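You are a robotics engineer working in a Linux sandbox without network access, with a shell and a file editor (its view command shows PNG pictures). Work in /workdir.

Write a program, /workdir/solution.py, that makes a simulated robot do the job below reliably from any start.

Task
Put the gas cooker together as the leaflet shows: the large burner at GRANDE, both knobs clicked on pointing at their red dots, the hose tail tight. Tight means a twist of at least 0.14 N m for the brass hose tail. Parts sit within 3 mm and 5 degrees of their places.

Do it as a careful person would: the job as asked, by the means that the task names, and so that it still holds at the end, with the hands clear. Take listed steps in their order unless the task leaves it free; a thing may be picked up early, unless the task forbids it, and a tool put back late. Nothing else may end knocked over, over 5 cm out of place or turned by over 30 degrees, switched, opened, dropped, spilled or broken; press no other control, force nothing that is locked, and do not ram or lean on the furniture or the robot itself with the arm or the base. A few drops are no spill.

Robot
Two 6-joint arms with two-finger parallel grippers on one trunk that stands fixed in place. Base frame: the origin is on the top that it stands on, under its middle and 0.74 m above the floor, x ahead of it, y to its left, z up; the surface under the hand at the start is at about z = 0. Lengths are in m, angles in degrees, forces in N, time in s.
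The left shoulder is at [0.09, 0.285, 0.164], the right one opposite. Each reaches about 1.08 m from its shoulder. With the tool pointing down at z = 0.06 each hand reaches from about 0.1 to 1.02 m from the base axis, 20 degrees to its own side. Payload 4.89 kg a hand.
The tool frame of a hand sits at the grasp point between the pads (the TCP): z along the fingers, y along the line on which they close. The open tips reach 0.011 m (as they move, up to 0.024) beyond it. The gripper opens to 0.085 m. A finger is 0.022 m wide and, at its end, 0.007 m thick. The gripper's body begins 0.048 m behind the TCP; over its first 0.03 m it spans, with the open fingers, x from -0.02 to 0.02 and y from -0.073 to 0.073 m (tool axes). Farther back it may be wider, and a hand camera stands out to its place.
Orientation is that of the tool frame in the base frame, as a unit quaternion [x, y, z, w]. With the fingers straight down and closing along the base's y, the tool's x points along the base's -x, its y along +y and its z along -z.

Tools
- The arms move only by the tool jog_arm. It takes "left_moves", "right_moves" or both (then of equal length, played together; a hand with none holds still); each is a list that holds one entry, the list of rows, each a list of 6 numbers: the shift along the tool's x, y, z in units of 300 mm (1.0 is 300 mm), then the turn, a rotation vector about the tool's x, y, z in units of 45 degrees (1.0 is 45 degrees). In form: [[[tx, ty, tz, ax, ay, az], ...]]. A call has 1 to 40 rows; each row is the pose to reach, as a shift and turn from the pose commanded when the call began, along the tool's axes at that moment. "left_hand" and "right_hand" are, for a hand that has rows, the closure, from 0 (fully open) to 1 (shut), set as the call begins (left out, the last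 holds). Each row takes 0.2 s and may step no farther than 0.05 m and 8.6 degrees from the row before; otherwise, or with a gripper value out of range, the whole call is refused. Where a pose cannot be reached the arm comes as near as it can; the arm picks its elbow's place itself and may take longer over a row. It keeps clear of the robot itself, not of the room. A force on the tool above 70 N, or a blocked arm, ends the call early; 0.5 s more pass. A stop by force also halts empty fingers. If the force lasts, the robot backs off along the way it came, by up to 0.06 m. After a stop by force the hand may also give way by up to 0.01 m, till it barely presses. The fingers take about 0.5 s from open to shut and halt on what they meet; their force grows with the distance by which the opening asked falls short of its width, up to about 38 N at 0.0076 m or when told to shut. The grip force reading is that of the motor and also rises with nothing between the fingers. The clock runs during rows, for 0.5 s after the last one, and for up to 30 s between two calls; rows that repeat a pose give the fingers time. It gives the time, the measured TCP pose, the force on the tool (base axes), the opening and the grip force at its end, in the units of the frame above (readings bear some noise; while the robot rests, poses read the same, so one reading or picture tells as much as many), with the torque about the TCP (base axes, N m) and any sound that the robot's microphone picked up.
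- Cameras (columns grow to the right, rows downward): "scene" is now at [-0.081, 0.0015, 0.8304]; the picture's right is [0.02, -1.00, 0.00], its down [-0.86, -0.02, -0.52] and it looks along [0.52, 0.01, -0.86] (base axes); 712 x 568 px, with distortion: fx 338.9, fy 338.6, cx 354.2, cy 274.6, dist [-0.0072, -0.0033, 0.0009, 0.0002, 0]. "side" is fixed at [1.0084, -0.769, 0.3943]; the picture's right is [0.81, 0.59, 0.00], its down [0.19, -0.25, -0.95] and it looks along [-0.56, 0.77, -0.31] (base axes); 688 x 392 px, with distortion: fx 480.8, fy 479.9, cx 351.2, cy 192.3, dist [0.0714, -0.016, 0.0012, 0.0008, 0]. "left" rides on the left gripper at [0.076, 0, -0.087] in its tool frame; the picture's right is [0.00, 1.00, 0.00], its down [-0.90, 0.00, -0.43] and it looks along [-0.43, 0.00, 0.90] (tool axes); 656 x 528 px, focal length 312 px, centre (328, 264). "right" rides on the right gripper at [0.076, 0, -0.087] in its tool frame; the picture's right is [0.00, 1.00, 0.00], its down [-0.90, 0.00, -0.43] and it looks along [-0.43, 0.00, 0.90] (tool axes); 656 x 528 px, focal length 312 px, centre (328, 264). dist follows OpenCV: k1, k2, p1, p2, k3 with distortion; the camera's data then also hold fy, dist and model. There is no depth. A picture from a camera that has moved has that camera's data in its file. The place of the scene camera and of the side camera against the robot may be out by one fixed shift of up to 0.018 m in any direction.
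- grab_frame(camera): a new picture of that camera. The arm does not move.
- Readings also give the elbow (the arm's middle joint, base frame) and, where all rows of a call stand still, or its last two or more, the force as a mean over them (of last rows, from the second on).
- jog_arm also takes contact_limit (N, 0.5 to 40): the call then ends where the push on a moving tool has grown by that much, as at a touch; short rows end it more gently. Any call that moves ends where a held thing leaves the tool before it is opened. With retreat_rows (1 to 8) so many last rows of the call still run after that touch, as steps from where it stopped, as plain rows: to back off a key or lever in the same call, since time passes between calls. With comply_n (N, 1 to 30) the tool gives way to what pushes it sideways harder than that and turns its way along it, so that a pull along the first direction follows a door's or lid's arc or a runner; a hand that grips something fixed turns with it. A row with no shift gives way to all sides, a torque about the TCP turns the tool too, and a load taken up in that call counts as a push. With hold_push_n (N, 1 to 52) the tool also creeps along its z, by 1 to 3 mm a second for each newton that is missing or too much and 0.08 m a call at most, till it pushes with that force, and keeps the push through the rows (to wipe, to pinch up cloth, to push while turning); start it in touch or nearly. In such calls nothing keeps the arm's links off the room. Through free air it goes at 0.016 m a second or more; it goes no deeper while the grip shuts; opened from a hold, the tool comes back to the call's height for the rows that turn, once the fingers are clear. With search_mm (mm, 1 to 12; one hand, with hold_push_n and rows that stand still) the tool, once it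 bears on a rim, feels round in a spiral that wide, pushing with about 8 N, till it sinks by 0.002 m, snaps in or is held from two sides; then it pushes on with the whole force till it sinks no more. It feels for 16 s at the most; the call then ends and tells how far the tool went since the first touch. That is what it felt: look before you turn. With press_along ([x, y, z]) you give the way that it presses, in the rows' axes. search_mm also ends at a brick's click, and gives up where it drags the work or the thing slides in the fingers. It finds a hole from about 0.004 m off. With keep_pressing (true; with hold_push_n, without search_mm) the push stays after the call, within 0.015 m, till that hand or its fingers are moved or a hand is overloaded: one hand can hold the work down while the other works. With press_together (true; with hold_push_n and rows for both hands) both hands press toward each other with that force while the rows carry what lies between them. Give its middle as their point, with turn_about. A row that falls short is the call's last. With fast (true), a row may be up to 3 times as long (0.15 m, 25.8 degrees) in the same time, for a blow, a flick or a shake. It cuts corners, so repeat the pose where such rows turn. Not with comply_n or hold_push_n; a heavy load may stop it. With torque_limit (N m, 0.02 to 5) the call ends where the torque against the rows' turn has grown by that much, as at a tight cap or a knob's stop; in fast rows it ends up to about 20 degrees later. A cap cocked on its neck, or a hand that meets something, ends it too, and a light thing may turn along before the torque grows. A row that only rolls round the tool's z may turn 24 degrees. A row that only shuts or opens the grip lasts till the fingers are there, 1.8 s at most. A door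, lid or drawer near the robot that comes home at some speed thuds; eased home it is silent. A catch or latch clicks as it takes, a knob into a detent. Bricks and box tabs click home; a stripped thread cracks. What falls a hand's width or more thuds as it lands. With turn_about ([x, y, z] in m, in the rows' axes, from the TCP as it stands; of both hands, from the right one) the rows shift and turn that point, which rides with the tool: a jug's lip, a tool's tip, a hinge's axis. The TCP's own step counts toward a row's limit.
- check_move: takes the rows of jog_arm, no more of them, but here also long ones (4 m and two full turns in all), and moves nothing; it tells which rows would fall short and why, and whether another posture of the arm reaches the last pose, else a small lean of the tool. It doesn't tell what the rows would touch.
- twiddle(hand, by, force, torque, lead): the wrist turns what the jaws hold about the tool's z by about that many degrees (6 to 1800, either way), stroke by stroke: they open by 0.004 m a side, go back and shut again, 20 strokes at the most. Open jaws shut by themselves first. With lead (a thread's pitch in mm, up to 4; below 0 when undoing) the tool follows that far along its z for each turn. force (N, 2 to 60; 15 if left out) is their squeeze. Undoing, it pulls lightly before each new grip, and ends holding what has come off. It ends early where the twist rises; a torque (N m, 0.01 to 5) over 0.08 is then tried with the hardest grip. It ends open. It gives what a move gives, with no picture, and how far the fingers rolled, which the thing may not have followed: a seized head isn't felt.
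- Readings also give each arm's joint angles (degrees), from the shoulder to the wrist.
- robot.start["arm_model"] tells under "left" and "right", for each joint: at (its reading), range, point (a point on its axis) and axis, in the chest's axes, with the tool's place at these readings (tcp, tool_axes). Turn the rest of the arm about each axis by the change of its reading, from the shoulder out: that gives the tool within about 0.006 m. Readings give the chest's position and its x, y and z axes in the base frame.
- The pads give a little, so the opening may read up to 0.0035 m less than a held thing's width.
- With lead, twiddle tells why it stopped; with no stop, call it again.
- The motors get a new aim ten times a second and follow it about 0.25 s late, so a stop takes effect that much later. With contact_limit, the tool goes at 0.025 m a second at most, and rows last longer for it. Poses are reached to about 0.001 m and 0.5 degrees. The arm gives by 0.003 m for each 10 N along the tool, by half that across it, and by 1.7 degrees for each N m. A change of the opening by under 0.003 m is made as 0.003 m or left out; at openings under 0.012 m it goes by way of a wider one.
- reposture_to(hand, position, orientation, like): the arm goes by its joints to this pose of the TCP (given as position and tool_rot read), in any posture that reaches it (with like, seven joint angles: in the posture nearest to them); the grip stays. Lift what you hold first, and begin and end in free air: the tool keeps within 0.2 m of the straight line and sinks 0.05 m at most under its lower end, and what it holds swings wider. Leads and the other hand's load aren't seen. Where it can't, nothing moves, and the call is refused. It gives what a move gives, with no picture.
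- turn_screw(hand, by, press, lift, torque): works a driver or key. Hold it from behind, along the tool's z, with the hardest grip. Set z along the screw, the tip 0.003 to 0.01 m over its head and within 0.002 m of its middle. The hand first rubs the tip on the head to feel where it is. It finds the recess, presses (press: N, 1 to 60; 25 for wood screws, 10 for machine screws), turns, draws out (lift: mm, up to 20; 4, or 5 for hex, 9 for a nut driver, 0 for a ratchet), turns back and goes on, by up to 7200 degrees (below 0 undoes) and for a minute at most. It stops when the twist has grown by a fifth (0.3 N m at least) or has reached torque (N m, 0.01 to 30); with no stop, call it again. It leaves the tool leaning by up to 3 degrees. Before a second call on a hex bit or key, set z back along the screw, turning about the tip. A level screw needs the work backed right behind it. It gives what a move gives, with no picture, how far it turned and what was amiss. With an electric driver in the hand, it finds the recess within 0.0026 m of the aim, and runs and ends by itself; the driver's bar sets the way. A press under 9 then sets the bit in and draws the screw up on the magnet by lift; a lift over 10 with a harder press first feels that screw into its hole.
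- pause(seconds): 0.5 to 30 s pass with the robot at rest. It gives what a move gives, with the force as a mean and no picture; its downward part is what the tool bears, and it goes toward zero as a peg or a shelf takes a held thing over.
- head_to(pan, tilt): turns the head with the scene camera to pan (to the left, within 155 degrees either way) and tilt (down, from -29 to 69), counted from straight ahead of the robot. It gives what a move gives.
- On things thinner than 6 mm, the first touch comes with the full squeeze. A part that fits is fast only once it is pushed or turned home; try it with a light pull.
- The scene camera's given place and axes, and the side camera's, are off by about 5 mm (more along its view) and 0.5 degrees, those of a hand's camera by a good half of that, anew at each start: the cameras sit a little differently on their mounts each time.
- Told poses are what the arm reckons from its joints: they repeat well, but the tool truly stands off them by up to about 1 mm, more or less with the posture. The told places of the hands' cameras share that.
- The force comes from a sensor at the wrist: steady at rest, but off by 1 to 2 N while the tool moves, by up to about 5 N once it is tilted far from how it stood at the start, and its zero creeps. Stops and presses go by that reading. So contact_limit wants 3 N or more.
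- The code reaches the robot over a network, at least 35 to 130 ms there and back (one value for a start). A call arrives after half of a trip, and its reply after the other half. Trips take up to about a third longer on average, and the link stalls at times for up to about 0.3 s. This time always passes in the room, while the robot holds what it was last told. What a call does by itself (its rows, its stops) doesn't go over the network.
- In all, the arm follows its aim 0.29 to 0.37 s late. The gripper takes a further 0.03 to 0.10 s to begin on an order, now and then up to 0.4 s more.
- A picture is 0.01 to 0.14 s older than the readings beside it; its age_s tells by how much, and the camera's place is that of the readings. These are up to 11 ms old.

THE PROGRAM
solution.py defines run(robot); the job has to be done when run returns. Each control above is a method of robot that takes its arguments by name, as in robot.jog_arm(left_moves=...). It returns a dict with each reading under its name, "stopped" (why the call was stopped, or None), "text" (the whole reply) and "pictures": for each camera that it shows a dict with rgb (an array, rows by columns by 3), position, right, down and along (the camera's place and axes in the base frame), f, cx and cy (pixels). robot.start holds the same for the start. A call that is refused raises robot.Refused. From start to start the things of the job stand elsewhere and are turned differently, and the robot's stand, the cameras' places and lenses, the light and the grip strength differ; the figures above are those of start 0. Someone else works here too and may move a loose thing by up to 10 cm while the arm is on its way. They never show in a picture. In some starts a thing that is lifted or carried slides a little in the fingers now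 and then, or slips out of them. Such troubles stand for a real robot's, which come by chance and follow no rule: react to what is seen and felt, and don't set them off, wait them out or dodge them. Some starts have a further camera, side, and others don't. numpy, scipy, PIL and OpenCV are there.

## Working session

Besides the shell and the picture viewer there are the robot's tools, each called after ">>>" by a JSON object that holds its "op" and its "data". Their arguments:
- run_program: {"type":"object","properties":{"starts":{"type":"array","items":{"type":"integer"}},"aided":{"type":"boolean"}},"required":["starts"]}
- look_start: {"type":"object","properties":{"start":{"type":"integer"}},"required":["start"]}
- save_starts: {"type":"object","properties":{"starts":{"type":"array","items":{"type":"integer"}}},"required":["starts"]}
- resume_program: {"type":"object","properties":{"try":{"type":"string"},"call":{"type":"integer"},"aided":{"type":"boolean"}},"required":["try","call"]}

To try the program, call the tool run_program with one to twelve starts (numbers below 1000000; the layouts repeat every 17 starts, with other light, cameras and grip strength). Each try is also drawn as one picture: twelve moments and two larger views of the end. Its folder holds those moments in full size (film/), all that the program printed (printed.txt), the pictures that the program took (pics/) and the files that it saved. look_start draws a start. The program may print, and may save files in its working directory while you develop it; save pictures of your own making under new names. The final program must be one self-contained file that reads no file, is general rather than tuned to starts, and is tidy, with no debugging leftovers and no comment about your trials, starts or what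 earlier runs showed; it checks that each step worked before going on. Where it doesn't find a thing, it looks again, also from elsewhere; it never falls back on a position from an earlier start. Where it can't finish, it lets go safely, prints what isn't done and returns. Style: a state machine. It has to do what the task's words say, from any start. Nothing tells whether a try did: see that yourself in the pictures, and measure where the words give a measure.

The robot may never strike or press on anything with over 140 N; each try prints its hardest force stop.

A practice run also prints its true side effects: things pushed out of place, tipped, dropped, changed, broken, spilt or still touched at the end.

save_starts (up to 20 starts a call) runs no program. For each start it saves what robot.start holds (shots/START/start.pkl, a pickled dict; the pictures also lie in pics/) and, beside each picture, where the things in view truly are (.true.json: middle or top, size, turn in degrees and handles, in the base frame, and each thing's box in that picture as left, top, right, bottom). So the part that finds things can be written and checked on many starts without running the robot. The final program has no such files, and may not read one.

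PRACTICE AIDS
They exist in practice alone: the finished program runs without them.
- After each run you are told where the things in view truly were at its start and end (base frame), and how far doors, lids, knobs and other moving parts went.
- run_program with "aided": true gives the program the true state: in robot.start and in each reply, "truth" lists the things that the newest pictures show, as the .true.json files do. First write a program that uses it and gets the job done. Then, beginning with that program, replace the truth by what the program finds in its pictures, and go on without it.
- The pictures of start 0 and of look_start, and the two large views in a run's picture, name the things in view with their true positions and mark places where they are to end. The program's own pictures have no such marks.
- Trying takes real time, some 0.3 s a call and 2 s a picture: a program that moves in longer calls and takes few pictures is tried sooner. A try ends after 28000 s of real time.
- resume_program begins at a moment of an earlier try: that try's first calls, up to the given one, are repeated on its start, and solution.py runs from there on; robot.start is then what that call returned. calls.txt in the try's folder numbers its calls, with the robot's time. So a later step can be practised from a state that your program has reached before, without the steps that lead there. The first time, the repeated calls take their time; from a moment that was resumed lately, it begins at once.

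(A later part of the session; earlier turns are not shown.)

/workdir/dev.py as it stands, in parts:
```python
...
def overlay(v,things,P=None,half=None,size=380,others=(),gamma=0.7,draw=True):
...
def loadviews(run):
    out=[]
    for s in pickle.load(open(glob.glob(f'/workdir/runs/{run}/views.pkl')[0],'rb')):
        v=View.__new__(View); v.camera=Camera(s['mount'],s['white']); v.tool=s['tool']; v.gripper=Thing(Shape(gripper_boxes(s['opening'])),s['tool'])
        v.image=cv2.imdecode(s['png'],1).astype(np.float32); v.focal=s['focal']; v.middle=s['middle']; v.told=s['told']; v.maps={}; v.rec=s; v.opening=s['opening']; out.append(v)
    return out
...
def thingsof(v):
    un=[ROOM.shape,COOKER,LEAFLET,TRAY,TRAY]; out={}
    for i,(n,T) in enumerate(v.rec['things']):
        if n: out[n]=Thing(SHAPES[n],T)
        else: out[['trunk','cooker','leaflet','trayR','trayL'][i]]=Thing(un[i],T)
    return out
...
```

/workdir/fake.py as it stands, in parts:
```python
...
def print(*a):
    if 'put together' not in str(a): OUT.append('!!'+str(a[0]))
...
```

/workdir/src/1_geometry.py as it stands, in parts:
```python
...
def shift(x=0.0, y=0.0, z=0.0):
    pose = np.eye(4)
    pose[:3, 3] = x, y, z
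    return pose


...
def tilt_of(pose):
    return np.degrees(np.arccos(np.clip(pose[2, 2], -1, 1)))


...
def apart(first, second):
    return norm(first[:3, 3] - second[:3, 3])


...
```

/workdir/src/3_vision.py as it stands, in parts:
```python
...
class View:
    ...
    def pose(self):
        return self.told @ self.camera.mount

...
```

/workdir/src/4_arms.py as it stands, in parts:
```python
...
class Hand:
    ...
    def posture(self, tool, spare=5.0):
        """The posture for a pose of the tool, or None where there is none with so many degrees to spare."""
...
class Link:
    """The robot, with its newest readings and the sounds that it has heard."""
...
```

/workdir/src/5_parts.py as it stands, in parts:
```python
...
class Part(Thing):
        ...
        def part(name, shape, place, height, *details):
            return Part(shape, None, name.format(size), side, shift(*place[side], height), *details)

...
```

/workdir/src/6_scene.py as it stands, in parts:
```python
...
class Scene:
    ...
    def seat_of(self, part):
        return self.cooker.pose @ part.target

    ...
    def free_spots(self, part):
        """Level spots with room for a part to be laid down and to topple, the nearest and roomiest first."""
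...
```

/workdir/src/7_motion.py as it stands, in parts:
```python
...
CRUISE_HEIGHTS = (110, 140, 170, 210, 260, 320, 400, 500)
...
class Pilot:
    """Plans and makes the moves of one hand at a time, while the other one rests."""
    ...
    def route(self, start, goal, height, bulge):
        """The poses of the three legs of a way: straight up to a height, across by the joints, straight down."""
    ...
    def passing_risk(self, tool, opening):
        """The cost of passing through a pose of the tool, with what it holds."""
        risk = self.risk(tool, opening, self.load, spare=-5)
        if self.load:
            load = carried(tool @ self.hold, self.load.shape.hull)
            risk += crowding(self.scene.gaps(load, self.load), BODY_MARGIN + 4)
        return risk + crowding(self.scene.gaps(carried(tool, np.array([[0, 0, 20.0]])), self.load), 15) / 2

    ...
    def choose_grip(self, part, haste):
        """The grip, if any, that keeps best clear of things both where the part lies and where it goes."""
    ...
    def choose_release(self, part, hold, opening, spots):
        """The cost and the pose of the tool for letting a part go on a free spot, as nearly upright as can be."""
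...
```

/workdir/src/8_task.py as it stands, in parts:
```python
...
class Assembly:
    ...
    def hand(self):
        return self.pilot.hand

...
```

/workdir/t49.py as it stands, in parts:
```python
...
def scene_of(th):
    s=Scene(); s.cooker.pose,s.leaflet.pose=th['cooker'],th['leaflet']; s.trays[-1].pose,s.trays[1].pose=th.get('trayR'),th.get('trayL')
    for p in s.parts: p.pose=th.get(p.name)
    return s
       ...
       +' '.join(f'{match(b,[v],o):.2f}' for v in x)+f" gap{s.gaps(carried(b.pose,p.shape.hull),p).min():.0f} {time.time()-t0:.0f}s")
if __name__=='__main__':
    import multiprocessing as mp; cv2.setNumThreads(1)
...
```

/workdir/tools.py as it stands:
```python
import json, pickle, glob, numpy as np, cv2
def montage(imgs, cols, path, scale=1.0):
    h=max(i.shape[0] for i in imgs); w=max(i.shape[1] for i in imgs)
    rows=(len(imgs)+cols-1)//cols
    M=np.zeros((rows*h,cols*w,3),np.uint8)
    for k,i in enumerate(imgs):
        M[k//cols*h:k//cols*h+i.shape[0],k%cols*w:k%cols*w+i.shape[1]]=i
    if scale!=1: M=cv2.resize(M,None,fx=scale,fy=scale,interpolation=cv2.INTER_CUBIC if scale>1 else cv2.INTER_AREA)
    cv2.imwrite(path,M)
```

```bash
cd /workdir && cat dev.py; ls -t t5*.py | head -3; cat t55.py | head -40; cat fake.py | head -60
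```

```text
import glob, pickle, json, time
exec(''.join(open(f).read() for f in sorted(glob.glob('/workdir/src/[0-9]_*.py'))))
from tools import montage
np.set_printoptions(precision=2,suppress=True,linewidth=200)
def toolpose(r,h):
    T=shift(*np.multiply(r[h+'_position'],1000)); T[:3,:3]=Rotation.from_quat(r[h+'_tool_rot']).as_matrix(); return T
def mkview(s,cams):
    h=s['hand']; return View(s['pic'],cams[h],toolpose(s['read'],h),s['read'][h+'_width']*1000)
def show(T): return f"({T[0,3]:.1f},{T[1,3]:.1f},{T[2,3]:.1f}) yaw {yaw_of(T):.1f} tilt {tilt_of(T):.1f}"
def overlay(v,things,P=None,half=None,size=380,others=(),gamma=0.7,draw=True):
    if P is None: P=carried(things[0].pose,things[0].shape.edges[:,:3].mean(0))
    u=v.pixels(carried(inv(v.pose),np.array(P,float)))
    if half is None: half=np.abs(v.pixels(carried(inv(v.pose)@things[0].pose,things[0].shape.edges[:,:3]))-u).max()*1.15
    sc=size/2/half; M=np.array([[sc,0,(half-u[0])*sc],[0,sc,(half-u[1])*sc]],float)
    im=cv2.warpAffine(np.uint8(255*(v.image[:,:,::-1]/255)**gamma),M,(size,size),flags=cv2.INTER_CUBIC)
    for t in things if draw else ():
        E=carried(t.pose,t.shape.edges[:,:3]); E=E[v.sees(E,t,others)]
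        for q in v.pixels(carried(inv(v.pose),E)): cv2.circle(im,tuple(np.round((M@np.r_[q,1])*16).astype(int).tolist()),14,(0,0,255),-1,cv2.LINE_AA,4)
    return im
def truth(k):
    out={}
    for f in glob.glob(f'/workdir/shots/{k%17}/pics/*.true.json'):
        for t in json.load(open(f))['things']: out[(t['name'],tuple(t['centre']))]=t
    return list(out.values())
def loadviews(run):
    out=[]
    for s in pickle.load(open(glob.glob(f'/workdir/runs/{run}/views.pkl')[0],'rb')):
        v=View.__new__(View); v.camera=Camera(s['mount'],s['white']); v.tool=s['tool']; v.gripper=Thing(Shape(gripper_boxes(s['opening'])),s['tool'])
        v.image=cv2.imdecode(s['png'],1).astype(np.float32); v.focal=s['focal']; v.middle=s['middle']; v.told=s['told']; v.maps={}; v.rec=s; v.opening=s['opening']; out.append(v)
    return out
SHAPES={p.name:p.shape for p in Scene().parts}
def thingsof(v):
    un=[ROOM.shape,COOKER,LEAFLET,TRAY,TRAY]; out={}
    for i,(n,T) in enumerate(v.rec['things']):
        if n: out[n]=Thing(SHAPES[n],T)
        else: out[['trunk','cooker','leaflet','trayR','trayL'][i]]=Thing(un[i],T)
    return out
def full(v,things=(),gamma=0.7):
    im=np.uint8(255*(v.image[:,:,::-1]/255)**gamma).copy()
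    for t in things:
        E=carried(t.pose,t.shape.edges[:,:3]); E=E[v.sees(E,t,things)]
        for q in v.pixels(carried(inv(v.pose),E)): cv2.circle(im,tuple(np.round(q*16).astype(int).tolist()),12,(0,0,255),-1,cv2.LINE_AA,4)
    return im
t55.py
t54.py
t53.py
from dev import *
rec0=pickle.load(open('runs/031_start147/views.pkl','rb'))
r=[x for x in rec0 if x['state']=="APPROACH the small burner's drip dish"][0]
CAM=inv(r['tool'])@r['told']; cam=Camera()
def ld(n):
    f=f'runs/033_start351/pics/{n:03d}_left'; j=json.load(open(f+'.json')); j['rgb']=cv2.imread(f+'.png')[...,::-1]
    v=View(j,cam,np.eye(4),85); v.tool=v.told@inv(CAM); v.gripper.pose=v.tool; return v
s=Scene(); s.find_cooker(ld(23))
refine(s.cooker,[ld(n) for n in (28,31,33,36,38)],(5,5,.01,.01,.01,1),(),(14,10,6,4,2.5,1.5,1.5),mount_slack=(3,3,3,.4,.4,.4)); print(show(s.cooker.pose),step_between(np.eye(4),cam.mount))
class W: rec=r
things={a:t.pose for a,t in thingsof(W).items()}; things['cooker']=s.cooker.pose; n="the small burner's drip dish"; del things[n]
V=[ld(k) for k in (87,89,92)]
def aim(v):
    d=v.tool[:3,:3]@carried(turn(y=-11),np.array([0,0,1.])); e=v.pose[:3,3]; return e+d*(30-e[2])/d[2]
sc,b=polish(Thing(DISH,shift(526,214,25)),V,[]); print(sc,show(b.pose),b.middle)
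recs=[dict(mount=cam.mount,white=cam.white,tool=v.tool,opening=85,png=cv2.imencode('.png',np.uint8(v.image))[1],focal=v.focal,middle=v.middle,told=v.told) for v in V]
D=pickle.load(open('seekset.pkl','rb')); D=[d for d in D if d['run']!='351']+[dict(run='351',name=n,recs=recs,things=things,mid=aim(V[0]),ref=b.pose,radius=170)]; pickle.dump(D,open('seekset.pkl','wb')); print(len(D)-1)
from t49 import scene_of
s=scene_of(things); print('taken',s.is_taken(b),'belief',s.belief(b,V,s.parts[1]))
cv2.imwrite('view/a351.png',np.hstack([overlay(v,[b],half=110) for v in V]))
"""kinematic dry run with perfect perception"""
exec(open('t11.py').read().split("if __name__")[0])
class Fake:
    class Refused(Exception): pass
    def __init__(s): s.start=dict(r.start); s.rd=dict(r.start); s.a=None; s.rows=0
    def jog_arm(s,**k):
        h='left' if 'left_moves' in k else 'right'; rows=np.array(k[h+'_moves'][0])*[300,300,300,45,45,45]; T=toolpose(s.rd,h)
        prev=T
        for row in rows:
            P=T@step(row); d=step_between(prev,P); prev=P
            assert norm(d[:3])<50 and norm(d[3:])<8.6,d
        s.rows+=len(rows)
        s.rd=dict(s.rd); s.rd[h+'_position']=P[:3,3]/1000; s.rd[h+'_tool_rot']=Rotation.from_matrix(P[:3,:3]).as_quat()
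        if h+'_hand' in k:
            w=(1-k[h+'_hand'])*85
            if w<1: w=s.a.grip.width if s.a.grip else 3
            s.rd[h+'_width']=w/1000
        s.rd[h+'_force']=[0,0,0]; s.rd['stopped']=None; s.rd['text']='heard snap'; return s.rd
    def twiddle(s,**k): s.rd=dict(s.rd,text='rose to the torque asked for'); return s.rd
class V:
    def __init__(s,t): s.tool=t
Hand.look=lambda s:V(s.tool)
for n in('find_cooker','find_leaflet','follow_cooker','sight','measure','review','find_tray'): setattr(Scene,n,lambda s,*a,**k:1)
def _sits(s,p,*a):
    p.pose=s.seat_of(p)@turn(z=0); return True
Scene.sits=_sits; Scene.sort_pairs=lambda s:0
Assembly.see_hold=lambda s,v:setattr(s.part,'pose',s.hand.tool@s.pilot.hold)
refine=lambda *a,**k:0; edge_fits=lambda *a,**k:np.ones(1)
OUT=[]
_tr=Pilot.travel; _ch=cheapest; LAST=[None]
def cheapest(o,f,limit=np.inf):
    LAST[0]=_ch(o,f,limit); return LAST[0]
def tr(s,goal,opening=None):
    import inspect
    try: _tr(s,goal,opening)
    finally:
        c,w=LAST[0]
        if c>5 or (w and norm(w[1])): OUT.append(f"{ST[0]}:{s.hand.name[0]}{c:.0f}h{w and w[0]}"+(f"b{np.abs(w[1]).argmax()}:{w[1].sum():.0f}" if w and norm(w[1]) else ''))
Pilot.travel=tr
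ST=['']
def _wrap(name):
    f=getattr(Assembly,name)
    def g(self):
        ST[0]=name[:4]+(self.part.name.split()[-1][:3] if self.part else '')
        if name=='slide': OUT.append(f'SLIDE{self.slide_by:.0f}')
        if name=='take' and self.part.stage is not None: OUT.append('STAGE'+self.part.name.split()[-1])
        if name=='take':
            c=self.pilot.taking_risk(self.part,self.grip,0,99)
            if c+self.grip.cost>4: OUT.append(f'G{self.grip.cost:.0f}+{c:.0f}'+self.part.name.split()[-1])
        if name=='release':
            c=self.pilot.risk(self.hand.tool,self.grip.width+10,self.part); c2=self.pilot.risk(shift(z=45)@self.hand.tool,85,self.part)
            if c+c2>2: OUT.append(f'R{c:.0f}+{c2:.0f}'+self.part.name.split()[-1])
        return f(self)
    setattr(Assembly,name,g)
for _s in State:
    if _s is not State.END: _wrap(_s.name.lower())
import builtins
def print(*a):
    if 'put together' not in str(a): OUT.append('!!'+str(a[0]))
import dev; dev.cheapest=cheapest; dev.refine=refine; dev.edge_fits=edge_fits; dev.print=print
```

```bash
cd /workdir && cat src/1_geometry.py src/2_shapes.py src/3_vision.py
```

```text
"""Put the two-burner gas cooker together in the order of its leaflet.

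Lengths are in mm and angles in degrees, except where they pass to or from the robot.
A pose is a 4 x 4 matrix. A part's own frame has z along its axis and its origin at its foot.
"""
import contextlib
import enum
import functools
import itertools
from dataclasses import dataclass, field

import cv2
import numpy as np
from numpy.linalg import inv, norm
from scipy.spatial.distance import cdist
from scipy.spatial.transform import Rotation


# ---------------------------------------------------------------- poses and solids

def shift(x=0.0, y=0.0, z=0.0):
    pose = np.eye(4)
    pose[:3, 3] = x, y, z
    return pose


def turn(x=0.0, y=0.0, z=0.0):
    """A turn by the rotation vector (x, y, z)."""
    pose = np.eye(4)
    pose[:3, :3] = cv2.Rodrigues(np.radians([x, y, z]))[0]
    return pose


def step(six):
    return shift(*six[:3]) @ turn(*six[3:])


def step_between(start, end):
    """The shift and rotation vector that lead from one pose to another, in the axes of the first."""
    change = inv(start) @ end
    return np.r_[change[:3, 3], Rotation.from_matrix(change[:3, :3]).as_rotvec(degrees=True)]


def line(start, end, spacing=8.0):
    """Poses in close steps on the straight way from one pose to another."""
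    change = step_between(start, end)
    count = int(np.ceil(max(norm(change[:3]) / spacing, norm(change[3:]) / 2) - 0.001))
    return [start @ step(change * k / count) for k in range(1, count + 1)]


def carried(pose, points):
    return points @ pose[:3, :3].T + pose[:3, 3]


def yaw_of(pose):
    return np.degrees(np.arctan2(pose[1, 0] - pose[0, 1], pose[0, 0] + pose[1, 1]))


def tilt_of(pose):
    return np.degrees(np.arccos(np.clip(pose[2, 2], -1, 1)))


def levelled(pose):
    return shift(*pose[:3, 3]) @ turn(z=yaw_of(pose))


def apart(first, second):
    return norm(first[:3, 3] - second[:3, 3])


def wrapped(angle, period=360):
    return (angle + period / 2) % period - period / 2


class Box:
    """A box between the given limits along the axes of a pose."""

    def __init__(self, x, y, z, pose=np.eye(4)):
        limits = np.sort(np.array([x, y, z], float))
        self.half = (limits[:, 1] - limits[:, 0]) / 2
        self.pose = pose @ shift(*limits.mean(1))
        self.inward = inv(self.pose)

    def distance(self, points):
        over = np.abs(carried(self.inward, points)) - self.half
        x, y, z = np.moveaxis(over, -1, 0)
        outside = np.maximum(x, 0) ** 2 + np.maximum(y, 0) ** 2 + np.maximum(z, 0) ** 2
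        return np.sqrt(outside) + np.minimum(np.maximum(np.maximum(x, y), z), 0)

    def skin(self, spacing):
        """Points all over the surface."""
        axes = [np.linspace(-half, half, int(np.ceil(2 * half / spacing)) + 1) for half in self.half]
        points = np.array(list(itertools.product(*axes)))
        return carried(self.pose, points[np.isclose(np.abs(points), self.half).any(1)])


class Lathe:
    """A solid of revolution about an upright axis, given by its outline of (radius, height) corners."""

    CELL = 0.125
    MARGIN = 8.0

    def __init__(self, outline, at=(0, 0)):
        outline = np.array(outline, float)
        self.at = at
        self.low = np.array([-self.MARGIN, outline[:, 1].min() - self.MARGIN])
        self.high = outline.max(0) + self.MARGIN
        outline[outline[:, 0] == 0, 0] = -self.MARGIN
        filled = np.zeros(((self.high - self.low) / self.CELL).astype(int)[::-1] + 2, np.uint8)
        cv2.fillPoly(filled, [np.round((outline - self.low) / self.CELL).astype(np.int32)], 1)
        outside, inside = (cv2.distanceTransform(mask, cv2.DIST_L2, 0) for mask in (1 - filled, filled))
        self.table = (outside - np.maximum(inside - 1, 0)) * self.CELL

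    def distance(self, points):
        r, z = np.hypot(points[..., 0] - self.at[0], points[..., 1] - self.at[1]), points[..., 2]
        near_r, near_z = np.minimum(r, self.high[0]), np.clip(z, self.low[1], self.high[1])
        rows = ((near_z - self.low[1]) / self.CELL + 0.5).astype(int)
        columns = ((near_r - self.low[0]) / self.CELL + 0.5).astype(int)
        return self.table[rows, columns] + np.hypot(r - near_r, z - near_z)


def circle(r, z, at=(0, 0), spacing=2.5):
    """Edge points of a level circle, each row a place and a direction."""
    angle = np.linspace(0, 2 * np.pi, int(np.clip(2 * np.pi * r / spacing, 16, 80)), endpoint=False)
    cos, sin, zero = np.cos(angle), np.sin(angle), 0 * angle
    return np.c_[at[0] + r * cos, at[1] + r * sin, z + zero, -sin, cos, zero]


def segment(start, end, spacing=2.5):
    """Edge points of a straight line, each row a place and a direction."""
    start, end = np.array(start, float), np.array(end, float)
    count = max(2, round(norm(end - start) / spacing))
    places = start + (end - start) * (np.arange(count)[:, None] + 0.5) / count
    return np.c_[places, np.tile((end - start) / norm(end - start), (count, 1))]


def frame(x, y, z, spacing=2.5, corner=0.0):
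    """Edge points of a level rectangle, without its corners."""
    lengthwise = [segment((x[0] + corner, side, z), (x[1] - corner, side, z), spacing) for side in y]
    crosswise = [segment((side, y[0] + corner, z), (side, y[1] - corner, z), spacing) for side in x]
    return np.vstack(lengthwise + crosswise)


def flanks(r, z, spacing=2.5):
    """Edge points of lines all round an upright cylinder, between two heights."""
    return np.vstack([segment((x, y, z[0]), (x, y, z[1]), spacing) for x, y, _ in dots(r, 0, int(7 * np.sqrt(r)))])


def moved(pose, edges):
    return np.c_[carried(pose, edges[:, :3]), edges[:, 3:] @ pose[:3, :3].T]


def dots(r, z, count=8, at=(0, 0)):
    angle = np.linspace(0, 2 * np.pi, count, endpoint=False)
    return np.c_[at[0] + r * np.cos(angle), at[1] + r * np.sin(angle), z + 0 * angle]


class Shape:
    """What a kind of thing fills (solids) and how it looks (edges, and spots of known colours).

    The outline holds rounded edges, which show only against the background.
    """

    def __init__(self, solids, edges=(), spots=(), period=0, outline=np.empty((0, 6)), clarity=1.0):
        self.solids = solids
        self.edges = np.vstack([outline, *edges])
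        self.rounded = np.arange(len(self.edges)) < len(outline)
        self.sharp = len(self.edges) - len(outline)  # how many of the edge points are not rounded
        self.spots = [(colour, np.array(points, float)) for colour, points in spots]
        self.period = period  # the least turn about z that shows no change; 0 for a round thing
        self.clarity = clarity  # less than 1 where glints spoil its looks
        self.size = norm(self.edges[:, :3], axis=1).max(initial=0)
        self.hull = self.edges[~self.rounded, :3][::2]
        self.middle = np.array([0, 0, self.edges[:, 2].max(initial=0) / 2])

    def distance(self, points):
        return np.min([solid.distance(points) for solid in self.solids], axis=0)

    def resembles(self, other):
        """Whether both have the same main colour and about the same size."""
        return self.spots[0][0] == other.spots[0][0] and abs(np.log(self.size / other.size)) < 0.33


@dataclass(eq=False)
class Thing:
    shape: Shape
    pose: np.ndarray = None

    def distance(self, points):
        return self.shape.distance(carried(inv(self.pose), points))

    @property
    def middle(self):
        return carried(self.pose, self.shape.middle)


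# ---------------------------------------------------------------- the things of the job

PLATE_TOP = 66.0
TRAY_FLOOR = 4.0
GRANDE, CHICO = -1, 1  # the side of the cooker's x on which each burner lies
SOCKET = {side: (88.0 * side, 26.0) for side in (GRANDE, CHICO)}
SPINDLE = {side: (45.0 * side, -82.0) for side in (GRANDE, CHICO)}
RED_DOT = {side: (45.0 * side, -59.1) for side in (GRANDE, CHICO)}
INLET = (130.0, 134.0)
BOARD = shift(z=3) @ turn(y=-120)  # the leaflet's board: x runs up its slope, z into it
BOARD_LENGTH = 302.0
QUARTERS = [turn(z=angle) for angle in (45, 135, 225, 315)]


def cooker_shape():
    solids = [Box((-180, 180), (-110, 110), (0, 59.5)), Box((-174, 174), (-104, 104), (0, PLATE_TOP)),
              Box((125, 135), (110, 139), (30, 60)),
              Lathe([(0, 60), (9.5, 60), (9.5, 67.4), (6, 68), (6, 76), (4.9, 78), (0, 78)], INLET)]
    edges = [circle(9.45, 67.4, INLET, 1.5), circle(6, 76, INLET, 1.5), circle(4.9, 78, INLET, 1.5)]
    for side, bore in ((GRANDE, 13.95), (CHICO, 10.95)):
        solids.append(Lathe([(bore - 1.55, 60), (19, 60), (19, 73.2), (18.3, 74), (bore, 74),
                             (bore - 1.55, 72.3)], SOCKET[side]))
        solids.append(Lathe([(0, 60), (3, 60), (3, 77.9), (2, 79.3), (0, 79.3)], SPINDLE[side]))
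        edges += [circle(19, 73.2, SOCKET[side]), circle(bore, 74, SOCKET[side]),
                  circle(bore - 1.55, 72.3, SOCKET[side]), circle(2.93, 66.4, SOCKET[side]),
                  circle(2.86, 66.2, RED_DOT[side]), circle(2.94, 77.9, SPINDLE[side])]
    spots = [("white", list(itertools.product((-165, -110, 0, 110, 165), (-95, -45, 95), [PLATE_TOP]))),
             ("brass", dots(6.5, 68, 6, INLET))]
    return Shape(solids, edges, spots, period=360, outline=frame((-180, 180), (-110, 110), 59.7, spacing=7, corner=14))


def tray_shape():
    solids = [Box((-165, 165), (-115, 115), (0, TRAY_FLOOR))]
    for side in (-1, 1):
        solids += [Box((-165, 165), (111 * side, 115 * side), (0, 13)),
                   Box((161 * side, 165 * side), (-115, 115), (0, 13))]
    spots = [("teal", frame((-155, 155), (-105, 105), TRAY_FLOOR, spacing=45)[:, :3])]
    return Shape(solids, [frame((-165, 165), (-115, 115), 12, spacing=7, corner=12)], spots, period=180)


def leaflet_shape():
    """The leaning board on its stand, facing along x, with the origin under the middle of its lower edge."""
    solids = [Box((0, BOARD_LENGTH), (-210, 210), (0, 3), BOARD), Box((-193, 0), (-210, 210), (0, 3))]
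    outline = frame((0, BOARD_LENGTH), (-211, 211), 0, spacing=8)
    margin = frame((3, BOARD_LENGTH - 3), (-207, 207), 0, spacing=30)[:, :3]
    return Shape(solids, [moved(BOARD, outline)], [("white", carried(BOARD, margin))], period=360)


def dish_shape():
    outline = [(19.7, 0), (49, 0), (52, 3), (52, 12), (49, 12), (49, 5), (46, 2), (19.7, 2)]
    edges = [circle(52.05, 11.9), circle(48.95, 11.9), circle(45.85, 2), circle(19.7, 1.8), circle(49, 0, spacing=6)]
    return Shape([Lathe(outline)], edges, [("steel", np.vstack([dots(r, z) for r in (27, 42) for z in (0, 2)]))])


def head_shape(r):
    outline = [(0, 0), (r * 0.45, 0), (r * 0.45, 7), (r, 12), (r, 23), (r - 4, 23), (r - 5, 22), (r - 5, 16), (0, 16)]
    edges = [circle(r, 23), circle(r - 4, 23), circle(r - 5.1, 21.9), circle(r, 11.8), circle(r * 0.45, 0)]
    spots = np.r_[dots(r - 2.5, 23), dots(r - 8, 19), dots(r - 3, 11), dots(r * 0.45, 3)]
    return Shape([Lathe(outline)], edges, [("steel", spots)], outline=flanks(r, (13, 22), 4))


def ring_shape(r):
    outline = [(r - 10, 0), (r - 5.5, 0), (r - 5.5, 6), (r, 6), (r, 14.2), (r - 1, 15), (r - 9, 15),
               (r - 10.1, 13.6)]
    edges = [circle(r, 14.2), circle(r - 9, 15), circle(r - 10.1, 13.6), circle(r, 6.1), circle(r - 5.5, 0),
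             circle(r - 10, 0)]
    spots = np.r_[dots(r - 4.5, 15, 12), dots(r - 2.5, 6), dots(r - 7.5, 0)]
    return Shape([Lathe(outline)], edges, [("brass", spots)])


def cap_shape(r):
    outline = [(0, 0), (r - 12, 0), (r - 12, 6), (r, 6), (r, 12.2), (r * 0.6, 13.4), (0, 14)]
    edges = [circle(r, 12.25), circle(r, 5.85), circle(r - 12, 0)]
    spots = np.r_[dots(r - 4, 13, 12), dots(r * 0.4, 14, 6), dots(r - 4, 6, 12), dots(r * 0.3, 0, 6)]
    sides = np.r_[flanks(r, (6, 12), 2), flanks(r - 12, (0, 6), 2)]
    return Shape([Lathe(outline)], edges, [("black", spots)], outline=sides)


def support_shape():
    """The pan support, turned as it stands on the cooker: its arms lie on the diagonals."""
    solids = [Lathe([(53.5, 0), (60, 0), (60, 7), (53.5, 7)])]
    edges = [circle(59.6, 6.8), circle(53.55, 6.6), circle(60, 0), circle(53.45, 1.5)]
    spots = [dots(56.7, 7, 16), dots(56.7, 0, 16)]
    for quarter in QUARTERS:
        solids += [Box((54, 63), (-2.5, 2.5), (0, 46), quarter), Box((30, 70), (-2.3, 2.3), (45, 53), quarter)]
        edges += [moved(quarter, segment((32, y, z), (68, y, z))) for y in (-2.5, 2.5) for z in (45.2, 52.8)]
        spots += [carried(quarter, segment((32, 0, z), (68, 0, z), 9)[:, :3]) for z in (45, 53)]
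    return Shape(solids, edges, [("black", np.vstack(spots))], period=90)


def knob_shape():
    """The knob, with its white mark toward +y."""
    solids = [Lathe([(0, 0), (16, 0), (16, 7), (7, 10), (0, 10)]), Box((-6, 6), (-15, 15), (0, 21))]
    edges = [circle(16, 7.05), circle(15.9, 0.3), frame((-5.95, 5.95), (-15, 15), 21, 2, corner=1.5),
             frame((-1.5, 1.5), (2.7, 14.6), 22.05, 1.5), circle(3.6, 0)]
    edges += [segment((x, y, 11), (x, y, 20)) for x in (-5.8, 5.8) for y in (-14.8, 14.8)]
    spots = [("black", np.r_[dots(11, 9, 2), [(0, -5, 22), (0, -10, 22)], dots(11, 0, 6), dots(6, 16, 2)]),
             ("bright", [(0, y, 22) for y in (5, 8, 11)])]
    return Shape(solids, edges, spots, period=360, outline=flanks(16, (1, 6)))


def tail_shape():
    outline = [(0, 0), (11.4, 0), (11.3, 12.4), (4.5, 16), (4.8, 32), (4, 37.5), (0, 37.5)]
    edges = [circle(11.4, 0, spacing=2), circle(11.2, 12.45, spacing=2), circle(4.05, 37.5, spacing=1),
             circle(2.43, 37.6, spacing=1), circle(6, 0)]
    spots = np.r_[dots(8, 14.5), dots(3.3, 37.5, 4), dots(11.4, 6), dots(4.6, 22, 6), dots(4.8, 31, 6)]
    sides = np.r_[flanks(11.3, (1, 12)), flanks(4.5, (19, 35))]
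    return Shape([Lathe(outline)], edges, [("brass", spots)], outline=sides, clarity=0.6)


COOKER, TRAY, LEAFLET = cooker_shape(), tray_shape(), leaflet_shape()
DISH, SUPPORT, KNOB, TAIL = dish_shape(), support_shape(), knob_shape(), tail_shape()
BURNER_RADIUS = {GRANDE: 27, CHICO: 20}
HEAD = {side: head_shape(r) for side, r in BURNER_RADIUS.items()}
RING = {side: ring_shape(r) for side, r in BURNER_RADIUS.items()}
CAP = {side: cap_shape(r + 1) for side, r in BURNER_RADIUS.items()}
# The robot's trunk, and with a margin the wall and its key cabinet behind the right shoulder.
ROOM = Thing(Shape([Box((-130, 40), (-45, 45), (0, 950)), Box((-600, -135), (-900, -495), (0, 1200)),
                    Box((-600, -175), (-900, -425), (640, 1200))], [segment((0, 0, 0), (0, 0, 1500), 100)]), np.eye(4))


def tip_reach(opening):
    """How far the finger tips stand out beyond the tool's origin."""
    return np.sqrt(56.8 ** 2 - (37 - (85 - opening) / 2) ** 2) - 32.8


def gripper_boxes(opening):
    """Pads first, then the fingers' links and the palm, in the tool's frame."""
    tip, half = tip_reach(opening), opening / 2
    fingers = [Box((-x, x), ((half + inner) * side, (half + outer) * side), (tip - back, tip - front))
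               for x, inner, outer, back, front in ((11, 0, 7.5, 38, 0), (17, 2, 15, 60, 34), (14, 15, 32, 60, 45))
               for side in (-1, 1)]
    return fingers + [Box((-20, 20), (-43 - 0.36 * opening, 43 + 0.36 * opening), (-100, tip - 58))]



# ---------------------------------------------------------------- seeing

# Lower and upper limits of a colour's log brightness, log red / green and log blue / green,
# all against the white of the cooker.
COLOURS = {
    "white": ((-0.7, -0.12, -0.18), (0.6, 0.12, 0.22)),
    "bright": ((-0.8, -0.15, -0.2), (0.6, 0.15, 0.3)),
    "steel": ((-1.1, -0.12, -0.05), (0.4, 0.14, 0.3)),
    "black": ((-4.0, -0.7, -0.1), (-1.1, 0.25, 0.4)),
    "brass": ((-1.8, -0.1, -3.0), (0.2, 0.5, -0.7)),
    "teal": ((-1.8, -2.0, -0.1), (0.1, -0.3, 0.4)),
}
COLOUR_SOFTNESS = (0.3, 0.1, 0.15)
FEWEST_EDGES = 40
SIGHT_STEPS = np.geomspace(1.2, 330, 56)


def sampled(image, pixels, interpolation=cv2.INTER_LINEAR):
    """The image's values at an (n, m, 2) array of pixel places."""
    pixels = np.ascontiguousarray(pixels, np.float32)
    return np.concatenate([cv2.remap(image, pixels[first:first + 30000], None, interpolation,
                                     borderMode=cv2.BORDER_REPLICATE)
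                           for first in range(0, len(pixels), 30000)])


def sight_lines(points, eye, steps=SIGHT_STEPS):
    """For each point a row of points on the way from it to an eye."""
    length = norm(eye - points, axis=1)[:, None]
    return points[:, None] + (eye - points)[:, None] * np.minimum(steps / length, 1)[..., None]


def showing(thing, eye):
    """Which edges can show to an eye: none that points at it, and a rounded one only against the background."""
    shape, eye = thing.shape, carried(inv(thing.pose), eye)
    points, directions = shape.edges[:, :3], shape.edges[:, 3:]
    shown = np.abs(((eye - points) * directions).sum(1)) < 0.9 * norm(eye - points, axis=1)
    behind = sight_lines(points[shape.rounded], eye, np.array([-1.5, -3, -6, -10]))
    shown[shape.rounded] &= shape.distance(behind).min(1) > -0.3
    return shown


def features(thing, eye):
    """A few of the edges and spots that a thing turns toward an eye."""
    def facing(rows):
        return rows[thing.distance(sight_lines(rows[:, :3], eye, SIGHT_STEPS[:45:2])).min(1) > -0.3]

    edges = thing.shape.edges[showing(thing, eye)]
    spots = [(colour, facing(carried(thing.pose, points))) for colour, points in thing.shape.spots]
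    return facing(moved(thing.pose, edges[::max(1, len(edges) // 110)])), [spot for spot in spots if len(spot[1])]


@dataclass
class Camera:
    """What is learnt about a hand's camera: how it sits off its told place, and how it shows white."""
    mount: np.ndarray = field(default_factory=lambda: np.eye(4))
    white: np.ndarray = None


class View:
    """One picture of a hand's camera, with the tool's pose and the gripper's opening at that time."""

    def __init__(self, picture, camera, tool, opening):
        self.camera, self.tool = camera, tool
        self.gripper = Thing(Shape(gripper_boxes(opening)), tool)
        self.image = np.asarray(picture["rgb"], np.float32)
        self.focal, self.middle = float(picture["f"]), np.array([picture["cx"], picture["cy"]], np.float32)
        self.told = shift(*np.multiply(picture["position"], 1000))
        axes = np.transpose([picture["right"], picture["down"], picture["along"]])
        self.told[:3, :3] = Rotation.from_matrix(axes).as_matrix()
        self.maps = {}

    @property
    def pose(self):
        return self.told @ self.camera.mount

    def pixels(self, local):
        """The pixel places of points given in the camera's frame."""
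        return local[..., :2] / np.maximum(local[..., 2:], 1) * self.focal + self.middle

    def across(self, local, directions):
        """The unit normals in the picture of edges given in the camera's frame."""
        along = directions[..., :2] * local[..., 2:] - local[..., :2] * directions[..., 2:]
        return along[..., ::-1] * np.float32([-1, 1]) / (np.hypot(along[..., :1], along[..., 1:]) + 1e-6)

    def within(self, pixels):
        height, width = self.image.shape[:2]
        u, v = pixels[..., 0], pixels[..., 1]
        return (u > 4) & (u < width - 5) & (v > 4) & (v < height - 5)

    def sees(self, points, thing, others=()):
        """Which of a thing's points are in the picture, hidden neither by itself, the gripper nor others."""
        lines = sight_lines(points, self.pose[:3, 3])
        seen = self.within(self.pixels(carried(inv(self.pose), points))) & (self.gripper.distance(lines).min(1) > 1)
        for other in {thing, *others}:
            if apart(other.pose, thing.pose) < other.shape.size + thing.shape.size + 60:
                seen &= other.distance(lines).min(1) > -0.3
        return seen

    def edges_seen(self, thing, others):
        """Those of a thing's edges, in its own frame, that the picture should show."""
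        edges = thing.shape.edges[showing(thing, self.pose[:3, 3])]
        return edges[self.sees(carried(thing.pose, edges[:, :3]), thing, others)]

    def edge_map(self, blur):
        """Per pixel the doubled angle of the edge there, as a vector of length 0 (no edge) to 1."""
        if blur not in self.maps:
            smooth = cv2.GaussianBlur(np.sqrt(self.image + 8), (0, 0), blur)
            du, dv = (cv2.Sobel(smooth, cv2.CV_32F, *order) * (blur / 8) for order in ((1, 0), (0, 1)))
            uu, vv, uv = (du * du).sum(2), (dv * dv).sum(2), (du * dv).sum(2)
            self.maps[blur] = np.dstack([uu - vv, 2 * uv]) / (uu + vv + 0.12)[..., None]
        return self.maps[blur]

    def colour_map(self, colour):
        """Per pixel how well it suits a colour, from 0 to 1."""
        if colour not in self.maps:
            ratio = np.log((self.image + 4) / (self.camera.white + 4))
            tone = np.dstack([ratio[..., 1], ratio[..., 0] - ratio[..., 1], ratio[..., 2] - ratio[..., 1]])
            off = (tone - np.clip(tone, *COLOURS[colour])) / COLOUR_SOFTNESS
            self.maps[colour] = np.exp(-(off ** 2).sum(2)).astype(np.float32)
        return self.maps[colour]

    def edge_fit(self, local, directions, blur):
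        normal = self.across(local, directions)
        doubled = sampled(self.edge_map(blur), self.pixels(local))
        u, v = normal[..., 0], normal[..., 1]
        return doubled[..., 0] * (u * u - v * v) + doubled[..., 1] * 2 * u * v

    def find_edges(self, edges, span):
        """Seeks each edge within span pixels across it. Gives its place, its normal and a weight."""
        local = moved(inv(self.pose), edges)
        expected, normal = self.pixels(local[:, :3]), self.across(local[:, :3], local[:, 3:])
        offsets = np.arange(-span - 1, span + 1.01, 0.5)
        line = expected[:, None] + normal[:, None] * offsets[:, None]
        along = (normal[:, ::-1] * (-1, 1))[:, None]
        profile = sum(sampled(self.image, line + k * along, cv2.INTER_CUBIC) for k in (-1, 0, 1)) / 3
        slope = norm(profile[:, 2:] - profile[:, :-2], axis=2)
        before, here, after, offsets = slope[:, :-2], slope[:, 1:-1], slope[:, 2:], offsets[2:-2]
        merit = ((here > before) & (here >= after)) * np.sqrt(here) * np.exp(-(offsets / span) ** 2)
        best = np.arange(len(edges)), merit.argmax(1)
        before, here, after = before[best], here[best], after[best]
        offset = offsets[best[1]] + 0.25 * (before - after) / np.minimum(before - 2 * here + after, -1e-3)
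        weight = (merit[best] > 0) * np.clip((here - 4) / 16, 0, 1)
        return expected + normal * np.clip(offset, -span, span)[:, None], normal, weight


def colour_scores(spots, view, places):
    """How well the picture's colours suit the spots, shifted to each of the places."""
    inward = inv(view.pose)
    origins = carried(inward, places).astype(np.float32)[:, None]
    score = np.zeros(len(places), np.float32)
    for colour, points in spots:
        pixels = view.pixels(origins + (points @ inward[:3, :3].T).astype(np.float32))
        score += (sampled(view.colour_map(colour), pixels) * view.within(pixels)).mean(1) / len(spots)
    return score


def edge_scores(edges, view, places, blur):
    """How well the picture shows the edges, shifted to each of the places."""
    inward = inv(view.pose)
    edges = (edges.reshape(-1, 3) @ inward[:3, :3].T).reshape(-1, 6).astype(np.float32)
    local = carried(inward, places).astype(np.float32)[:, None] + edges[:, :3]
    return (view.edge_fit(local, edges[:, 3:], blur) * view.within(view.pixels(local))).mean(1)


def grid(x, y, heights, spacing):
    axes = [np.arange(low, high + spacing / 2, spacing) for low, high in (x, y)]
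    return np.stack(np.meshgrid(*axes, heights), -1).reshape(-1, 3)


def scores(shape, view, places, attitudes, spacing, count):
    """How well a picture shows a shape in each attitude at each place; edges count only where the colours suit."""
    eye = view.pose[:3, 3] - places.mean(0)
    blur = float(np.clip(np.round(0.6 * spacing * view.focal / norm(eye)), 1, 4))
    looks = [features(Thing(shape, attitude), eye) for attitude in attitudes]
    colour = np.array([colour_scores(spots, view, places) for _, spots in looks])
    least = np.clip(np.sort(colour, axis=None)[-min(colour.size, 6000 * count)], 0.15, 0.8)
    score = np.zeros_like(colour)
    for k, (edges, _) in enumerate(looks):
        kept = colour[k] >= least
        if kept.any():
            score[k, kept] = np.sqrt(colour[k, kept]) * edge_scores(edges, view, places[kept], blur)
    return score


def scan(shape, views, places, attitudes, spacing, count=1):
    """The best distinct poses of a shape among all pairs of places (so far apart) and attitudes."""
    score, poses = sum(scores(shape, view, places, attitudes, spacing, count) for view in views), []
    while len(poses) < count and score.max() > 0:
        k, n = np.unravel_index(score.argmax(), score.shape)
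        poses.append(shift(*places[n]) @ attitudes[k])
        score[:, norm(places[:, :2] - places[n, :2], axis=1) < 0.6 * shape.size] = 0
    return poses


def edge_fits(thing, views, others):
    """How well each edge in sight shows in the pictures, up to 1; a single 0 if they are too few to tell."""
    fits = []
    for view in views:
        local = moved(inv(view.pose) @ thing.pose, view.edges_seen(thing, others))[None]
        fits += list(view.edge_fit(local[..., :3], local[..., 3:], 1.0)[0]) if local.size else []
    return np.array(fits if len(fits) >= min(0.15 * thing.shape.sharp, FEWEST_EDGES) else [0.0])


def colour_fit(thing, views, others):
    """How well the pictures' colours suit a thing at its pose, from 0 to about 1."""
    suits = [[] for _ in thing.shape.spots]
    for view in views:
        for suit, (colour, points) in zip(suits, thing.shape.spots):
            points = carried(thing.pose, points)
            pixels = view.pixels(carried(inv(view.pose), points))[None]
            suit += list(sampled(view.colour_map(colour), pixels)[0, view.sees(points, thing, others)])
    return np.mean([np.mean(suit) for suit in suits if suit] or [0.0]) / thing.shape.clarity


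def match(thing, views, others=()):
    """How well the pictures show a thing at its pose, from 0 to about 1."""
    return max(edge_fits(thing, views, others).mean(), 0) * colour_fit(thing, views, others)


def evidence(thing, views, others):
    """How much in the pictures speaks for a pose: every edge that shows adds to it, a clear picture about 0.3."""
    return (edge_fits(thing, views, others) - 0.2).sum() / thing.shape.sharp * colour_fit(thing, views, others)


def refine(thing, views, slack, others=(), spans=(4, 2.5, 1.5), axes=None, mount_slack=None):
    """Moves a thing till its edges lie on those in the pictures.

    slack tells how far it is likely to be off, as a shift and a turn in the given axes, or else its own.
    With mount_slack, the mount of the camera that took the pictures is fitted along with it.
    """
    camera, first_pose, first_mount = views[0].camera, thing.pose, views[0].camera.mount
    scale = np.r_[slack, [] if mount_slack is None else mount_slack]
    state = np.zeros(len(scale))
    axes = first_pose if axes is None else axes
    in_axes = inv(axes) @ first_pose

    def adopt(values):
        thing.pose = axes @ step((values * scale)[:6]) @ in_axes
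        if mount_slack is not None:
            camera.mount = first_mount @ step((values * scale)[6:])

    def misses(values):
        adopt(values)
        return np.concatenate([((view.pixels(carried(inv(view.pose) @ thing.pose, points)) - found) * normal).sum(1)
                               for view, points, found, normal, _ in marks])

    shown = [(view, view.edges_seen(thing, others)) for view in views]
    shown = [(view, seen) for view, seen in shown if len(seen)]
    for span in np.repeat(spans, 2) if shown else ():
        marks = [(view, seen[:, :3], *view.find_edges(moved(thing.pose, seen), span)) for view, seen in shown]
        weight, miss = np.concatenate([mark[-1] for mark in marks]), misses(state)
        slopes = np.transpose([(misses(state + 0.01 * unit) - miss) / 0.01 for unit in np.eye(len(state))])
        change = np.zeros(len(state))
        for _ in range(4):
            trust = slopes.T * (0.5 * weight / (1 + ((miss + slopes @ change) / (0.35 * span)) ** 2))
            change = -np.linalg.solve(trust @ slopes + np.eye(len(state)), trust @ miss + state)
        state = state + change
        adopt(state)


def best_fit(guesses, views, slack, others, spans, axes=None):
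    """Refines each guess at a thing's pose. Gives the best one's score, and that guess."""
    for guess in guesses:
        refine(guess, views, slack, others, spans, axes)
    return max(((match(guess, views, others), guess) for guess in guesses), key=lambda fit: fit[0], default=(0.0, None))



def polish(thing, views, others):
    """The best fit of a thing, tilt and all, round about its pose. Gives the score and the fitted thing."""
    shape, middle = thing.shape, shift(*thing.shape.middle)
    turns = [*dots(0, 0, 1), *dots(12, 0, 6), *dots(24, 0, 10), *((0, 0, yaw) for yaw in range(30, shape.period, 30))]
    guesses = [Thing(shape, thing.pose @ middle @ turn(*vector) @ inv(middle)) for vector in turns]
    slack = (3, 3, 3, 8, 8, 8 if shape.period else 0.01)
    _, best = best_fit(guesses, views, slack, others, (4, 2.5, 1.5))
    return best_fit([best], views, slack, others, (4, 2.5, 1.5))
```

```bash
cd /workdir && cat > t56.py <<'EOF'
from dev import *
from t49 import scene_of
def pilot_at(run,idx,tool=None,opening=None):
    recs=pickle.load(open(f'runs/{run}/views.pkl','rb')); r=recs[idx]
    class W: rec=r
    s=scene_of({k:t.pose for k,t in thingsof(W).items()})
    class R: start={}
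    link=Link(R); p=Pilot(link,s)
    def put(h,T,w): link.reading.update({h+'_position':T[:3,3]/1000,h+'_tool_rot':Rotation.from_matrix(T[:3,:3]).as_quat(),h+'_width':w/1000})
    for h in p.hands.values(): put(h.name,h.rest,85)
    p.hand=p.hands[r['hand']]; put(r['hand'],r['tool'] if tool is None else tool,r['opening'] if opening is None else opening); p.put=put
    for q in s.parts: q.fitted=q.pose is not None and apart(q.pose,s.seat_of(q))<4
    return p,s,r
if __name__=='__main__':
    p,s,r=pilot_at('034_start7002',92); part=s.parts[-1]
    g=p.choose_grip(part,0.1); T=shift(z=20)@part.pose@g.pose; p.put('left',T,22.4); p.load,p.hold=part,inv(g.pose)
    spots=s.free_spots(part); print(np.array(spots))
    c,goal=p.choose_release(part,p.hold,g.width+10,spots); print(c,goal[:3,3],goal[:3,2],p.hand.posture(T),p.hand.posture(goal),tilt_of(goal@p.hold))
    G=shift(z=25)@goal
    print(p.passing_risk(T,22.4),p.passing_risk(G,22.4))
    for h in (0,)+CRUISE_HEIGHTS:
        try: up,ac,dn=p.route(T,G,h,np.zeros(6))
        except NoWay as e: print(h,e); continue
        print(h,[round(max([p.passing_risk(x,22.4) for x in leg[::3]],default=0)) for leg in (up,ac,dn)])
EOF
python3 t56.py
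```

```text
[[590.   529.63   0.  ]
 [510.   529.63   0.  ]
 [430.   529.63   0.  ]
 [350.   529.63   0.  ]
 [250.   369.63   0.  ]
 [250.   449.63   0.  ]
 [270.   529.63   0.  ]
 [210.   289.63   0.  ]]
7.054479708252627 [578.26 549.97  23.54] [ 0.47 -0.81 -0.34] [  0.94  17.63 123.94 -15.59  -6.37   0.45] [-53.87  33.66 115.64  48.03  59.24 -37.7 ] 20.00000000000001
0.06406684946021375 0.0
0 [0, 1485, 0]
110 [0, 18, 0]
140 [0, 18, 0]
170 [0, 18, 0]
210 [0, 18, 0]
260 [0, 18, 0]
320 [0, 18, 0]
400 [0, 18, 0]
500 [0, 18, 0]
```

```bash
cd /workdir && n=$(grep -n "DROP the hose" runs/034_start7004/log.txt | cut -d: -f1); sed -n "$n,+24p" runs/034_start7004/log.txt | cut -c1-150; echo ....; sed -n 215,266p runs/034_start7005/log.txt | grep -v "jog" | cut -c1-150; sed -n 350,400p runs/034_start7005/log.txt | grep -v "jog" | cut -c1-150
```

```text
DROP the hose tail 0.93 [379.   99.5 134.6]
   #409 t965 jog l n5 {'left_hand': 0.57} [379.3 100.1 131.6] F [0.3, 0.2, 0.4] Tz 0.0 w 36.7 pan 27.8 j7 1.2 
RECOVER the hose tail cpu 448
   #410 t967 jog l n7  [378.8  99.9 176.8] F [0.1, 0.5, -0.5] Tz 0.0 w 36.7 pan 27.8 j7 1.2 
NEXT the hose tail cpu 448
SEEK the hose tail cpu 448
   #411 t969 jog l n4 {'left_hand': 0.0} [487.5 117.9 250.6] F [-0.1, -0.2, -0.9] Tz -0.02 w 85.2 pan 20.6 j7 0.6 
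   #412 look 119
   #413 t972 jog l n10 {'left_hand': 0.0} [402.5 113.1 253.8] F [0.1, 0.3, 0.3] Tz -0.01 w 85.2 pan 31.9 j7 71.1 
   #414 look 120
   #415 t975 jog l n12 {'left_hand': 0.0} [401.5 164.1 254.2] F [-0.4, 0.2, 0.1] Tz 0.0 w 85.2 pan 15.1 j7 -23.9 
   #416 look 121
      find_tumbled 0.03 (363.9,92.6,22.0) y-2.2 t76.1
   #417 t998 jog l n6 {'left_hand': 0.0} [574.7 202.6 250.9] F [-0.2, -0.2, -0.2] Tz -0.03 w 85.2 pan 11.4 j7 -28.0 
   #418 look 122
   #419 t1001 jog l n12 {'left_hand': 0.0} [499.  214.3 253.9] F [0.0, 0.6, 0.2] Tz -0.02 w 85.2 pan 14.7 j7 53.6 
   #420 look 123
   #421 t1004 jog l n12 {'left_hand': 0.0} [498.9 266.  254.4] F [-0.5, 0.3, -0.2] Tz 0.0 w 85.2 pan -2.4 j7 -41.4 
   #422 look 124
      find_tumbled 0.02 (393.4,121.5,123.9) y-8.2 t96.5
   #423 t1024 jog l n5 {'left_hand': 0.0} [354.  202.9 250.5] F [0.6, -0.2, -0.6] Tz -0.02 w 85.2 pan 17.9 j7 -21.8 
   #424 look 125
   #425 t1027 jog l n12 {'left_hand': 0.0} [279.2 213.5 253.9] F [0.1, 0.3, -0.4] Tz -0.01 w 85.2 pan 27.7 j7 67.2 
   #426 look 126
   #427 t1031 jog l n12 {'left_hand': 0.0} [279.2 266.3 253.6] F [-0.6, 0.3, 0.0] Tz -0.02 w 85.2 pan -6.0 j7 -45.3 
....
DROP the small burner head 0.41 [509.  149.9  81.7]
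RECOVER the small burner head cpu 92
NEXT the small burner head cpu 92
SEEK the small burner head cpu 92
   #118 look 38
   #120 look 39
   #122 look 40
      find_tumbled 0.43 (588.9,74.1,85.8) y1.6 t47.6
   #124 look 41
   #126 look 42
   #128 look 43
      find_tumbled 0.54 (595.2,67.6,77.4) y0.2 t65.8
NEXT the small burner head cpu 129
FIND the small burner head cpu 129
   #130 look 44
      sight 0.0 (595.0,70.6,77.9) y0.2 t65.8
   #132 look 45
      sight 1.0 (595.0,70.9,77.8) y0.1 t65.4
     fit  0.74 v1 (617.3,208.8,2.9) y107.4 t0.7 moved [ 1.3 -2.3  0.   0.5  1.6 -3.8]
APPROACH the small burner head cpu 135
     grip  risk 7.2 slant 37 own 9.0 lean 30 yaw -11 open 56 cpu 0.6
   #134 look 46
      sight 0.0 (595.1,69.2,77.5) y0.1 t65.4
  TROUBLE it has been moved
RECOVER the small burner head cpu 138
NEXT the small burner head cpu 138
FIND the small burner head cpu 139
   #137 look 47
      sight 0.0 (595.2,70.1,77.4) y0.1 t65.5
   #139 look 48
      sight 0.0 (596.1,70.3,75.3) y0.1 t65.4
  TROUBLE it is not where it was seen
RECOVER the small burner head cpu 145
NEXT the small burner head cpu 145
SEEK the small burner head cpu 145
RECOVER the small burner head cpu 267
NEXT the small burner head cpu 267
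SEEK the small burner head cpu 267
   #187 look 71
   #189 look 72
   #191 look 73
      find_tumbled 0.38 (596.4,69.0,74.1) y2.1 t64.2
   #193 look 74
   #195 look 75
   #197 look 76
      find_tumbled 0.45 (596.1,76.1,76.1) y0.1 t66.3
   #199 look 77
   #201 look 78
   #203 look 79
      find_tumbled 0.32 (500.7,-153.3,70.3) y-0.9 t45.0
   #205 look 80
   #207 look 81
   #209 look 82
      find_tumbled 0.28 (505.3,-141.8,83.5) y-1.6 t60.8
   #211 look 83
   #213 look 84
   #215 look 85
      find_tumbled 0.64 (510.2,151.0,30.3) y-54.6 t155.3
   #217 look 86
   #219 look 87
   #221 look 88
      find_tumbled 0.51 (509.2,151.1,30.2) y-2.4 t156.5
NEXT the small burner head cpu 401
FIND the small burner head cpu 402
   #223 look 89
      sight 1.0 (509.5,150.9,29.8) y2.6 t155.1
     fit  0.68 v1 (451.6,207.7,2.6) y-0.0 t1.7 moved [-1.6  0.3  0.3  0.3  0.6 -0. ]
```

```bash
cd /workdir && cat > t57.py <<'EOF'
from dev import *
V=loadviews('034_start7005'); h=[t for n,t in thingsof(V[45]).items() if n=='the small burner head']
top=np.hstack([overlay(V[i],h,half=70,size=300) for i in (41,42,43,45)])
mid=np.hstack([overlay(V[i],[],P=(509,151,20),half=70,size=300,draw=False) for i in (38,39,40,86)])
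W=loadviews('034_start7004')
bot=np.hstack([overlay(W[i],[],P=(378,99,92),half=40,size=300,draw=False) for i in (119,120,121,123)])
cv2.imwrite('view/b034.png',np.vstack([top,mid,bot]))
EOF
python3 t57.py
```

```text
(no output)
```

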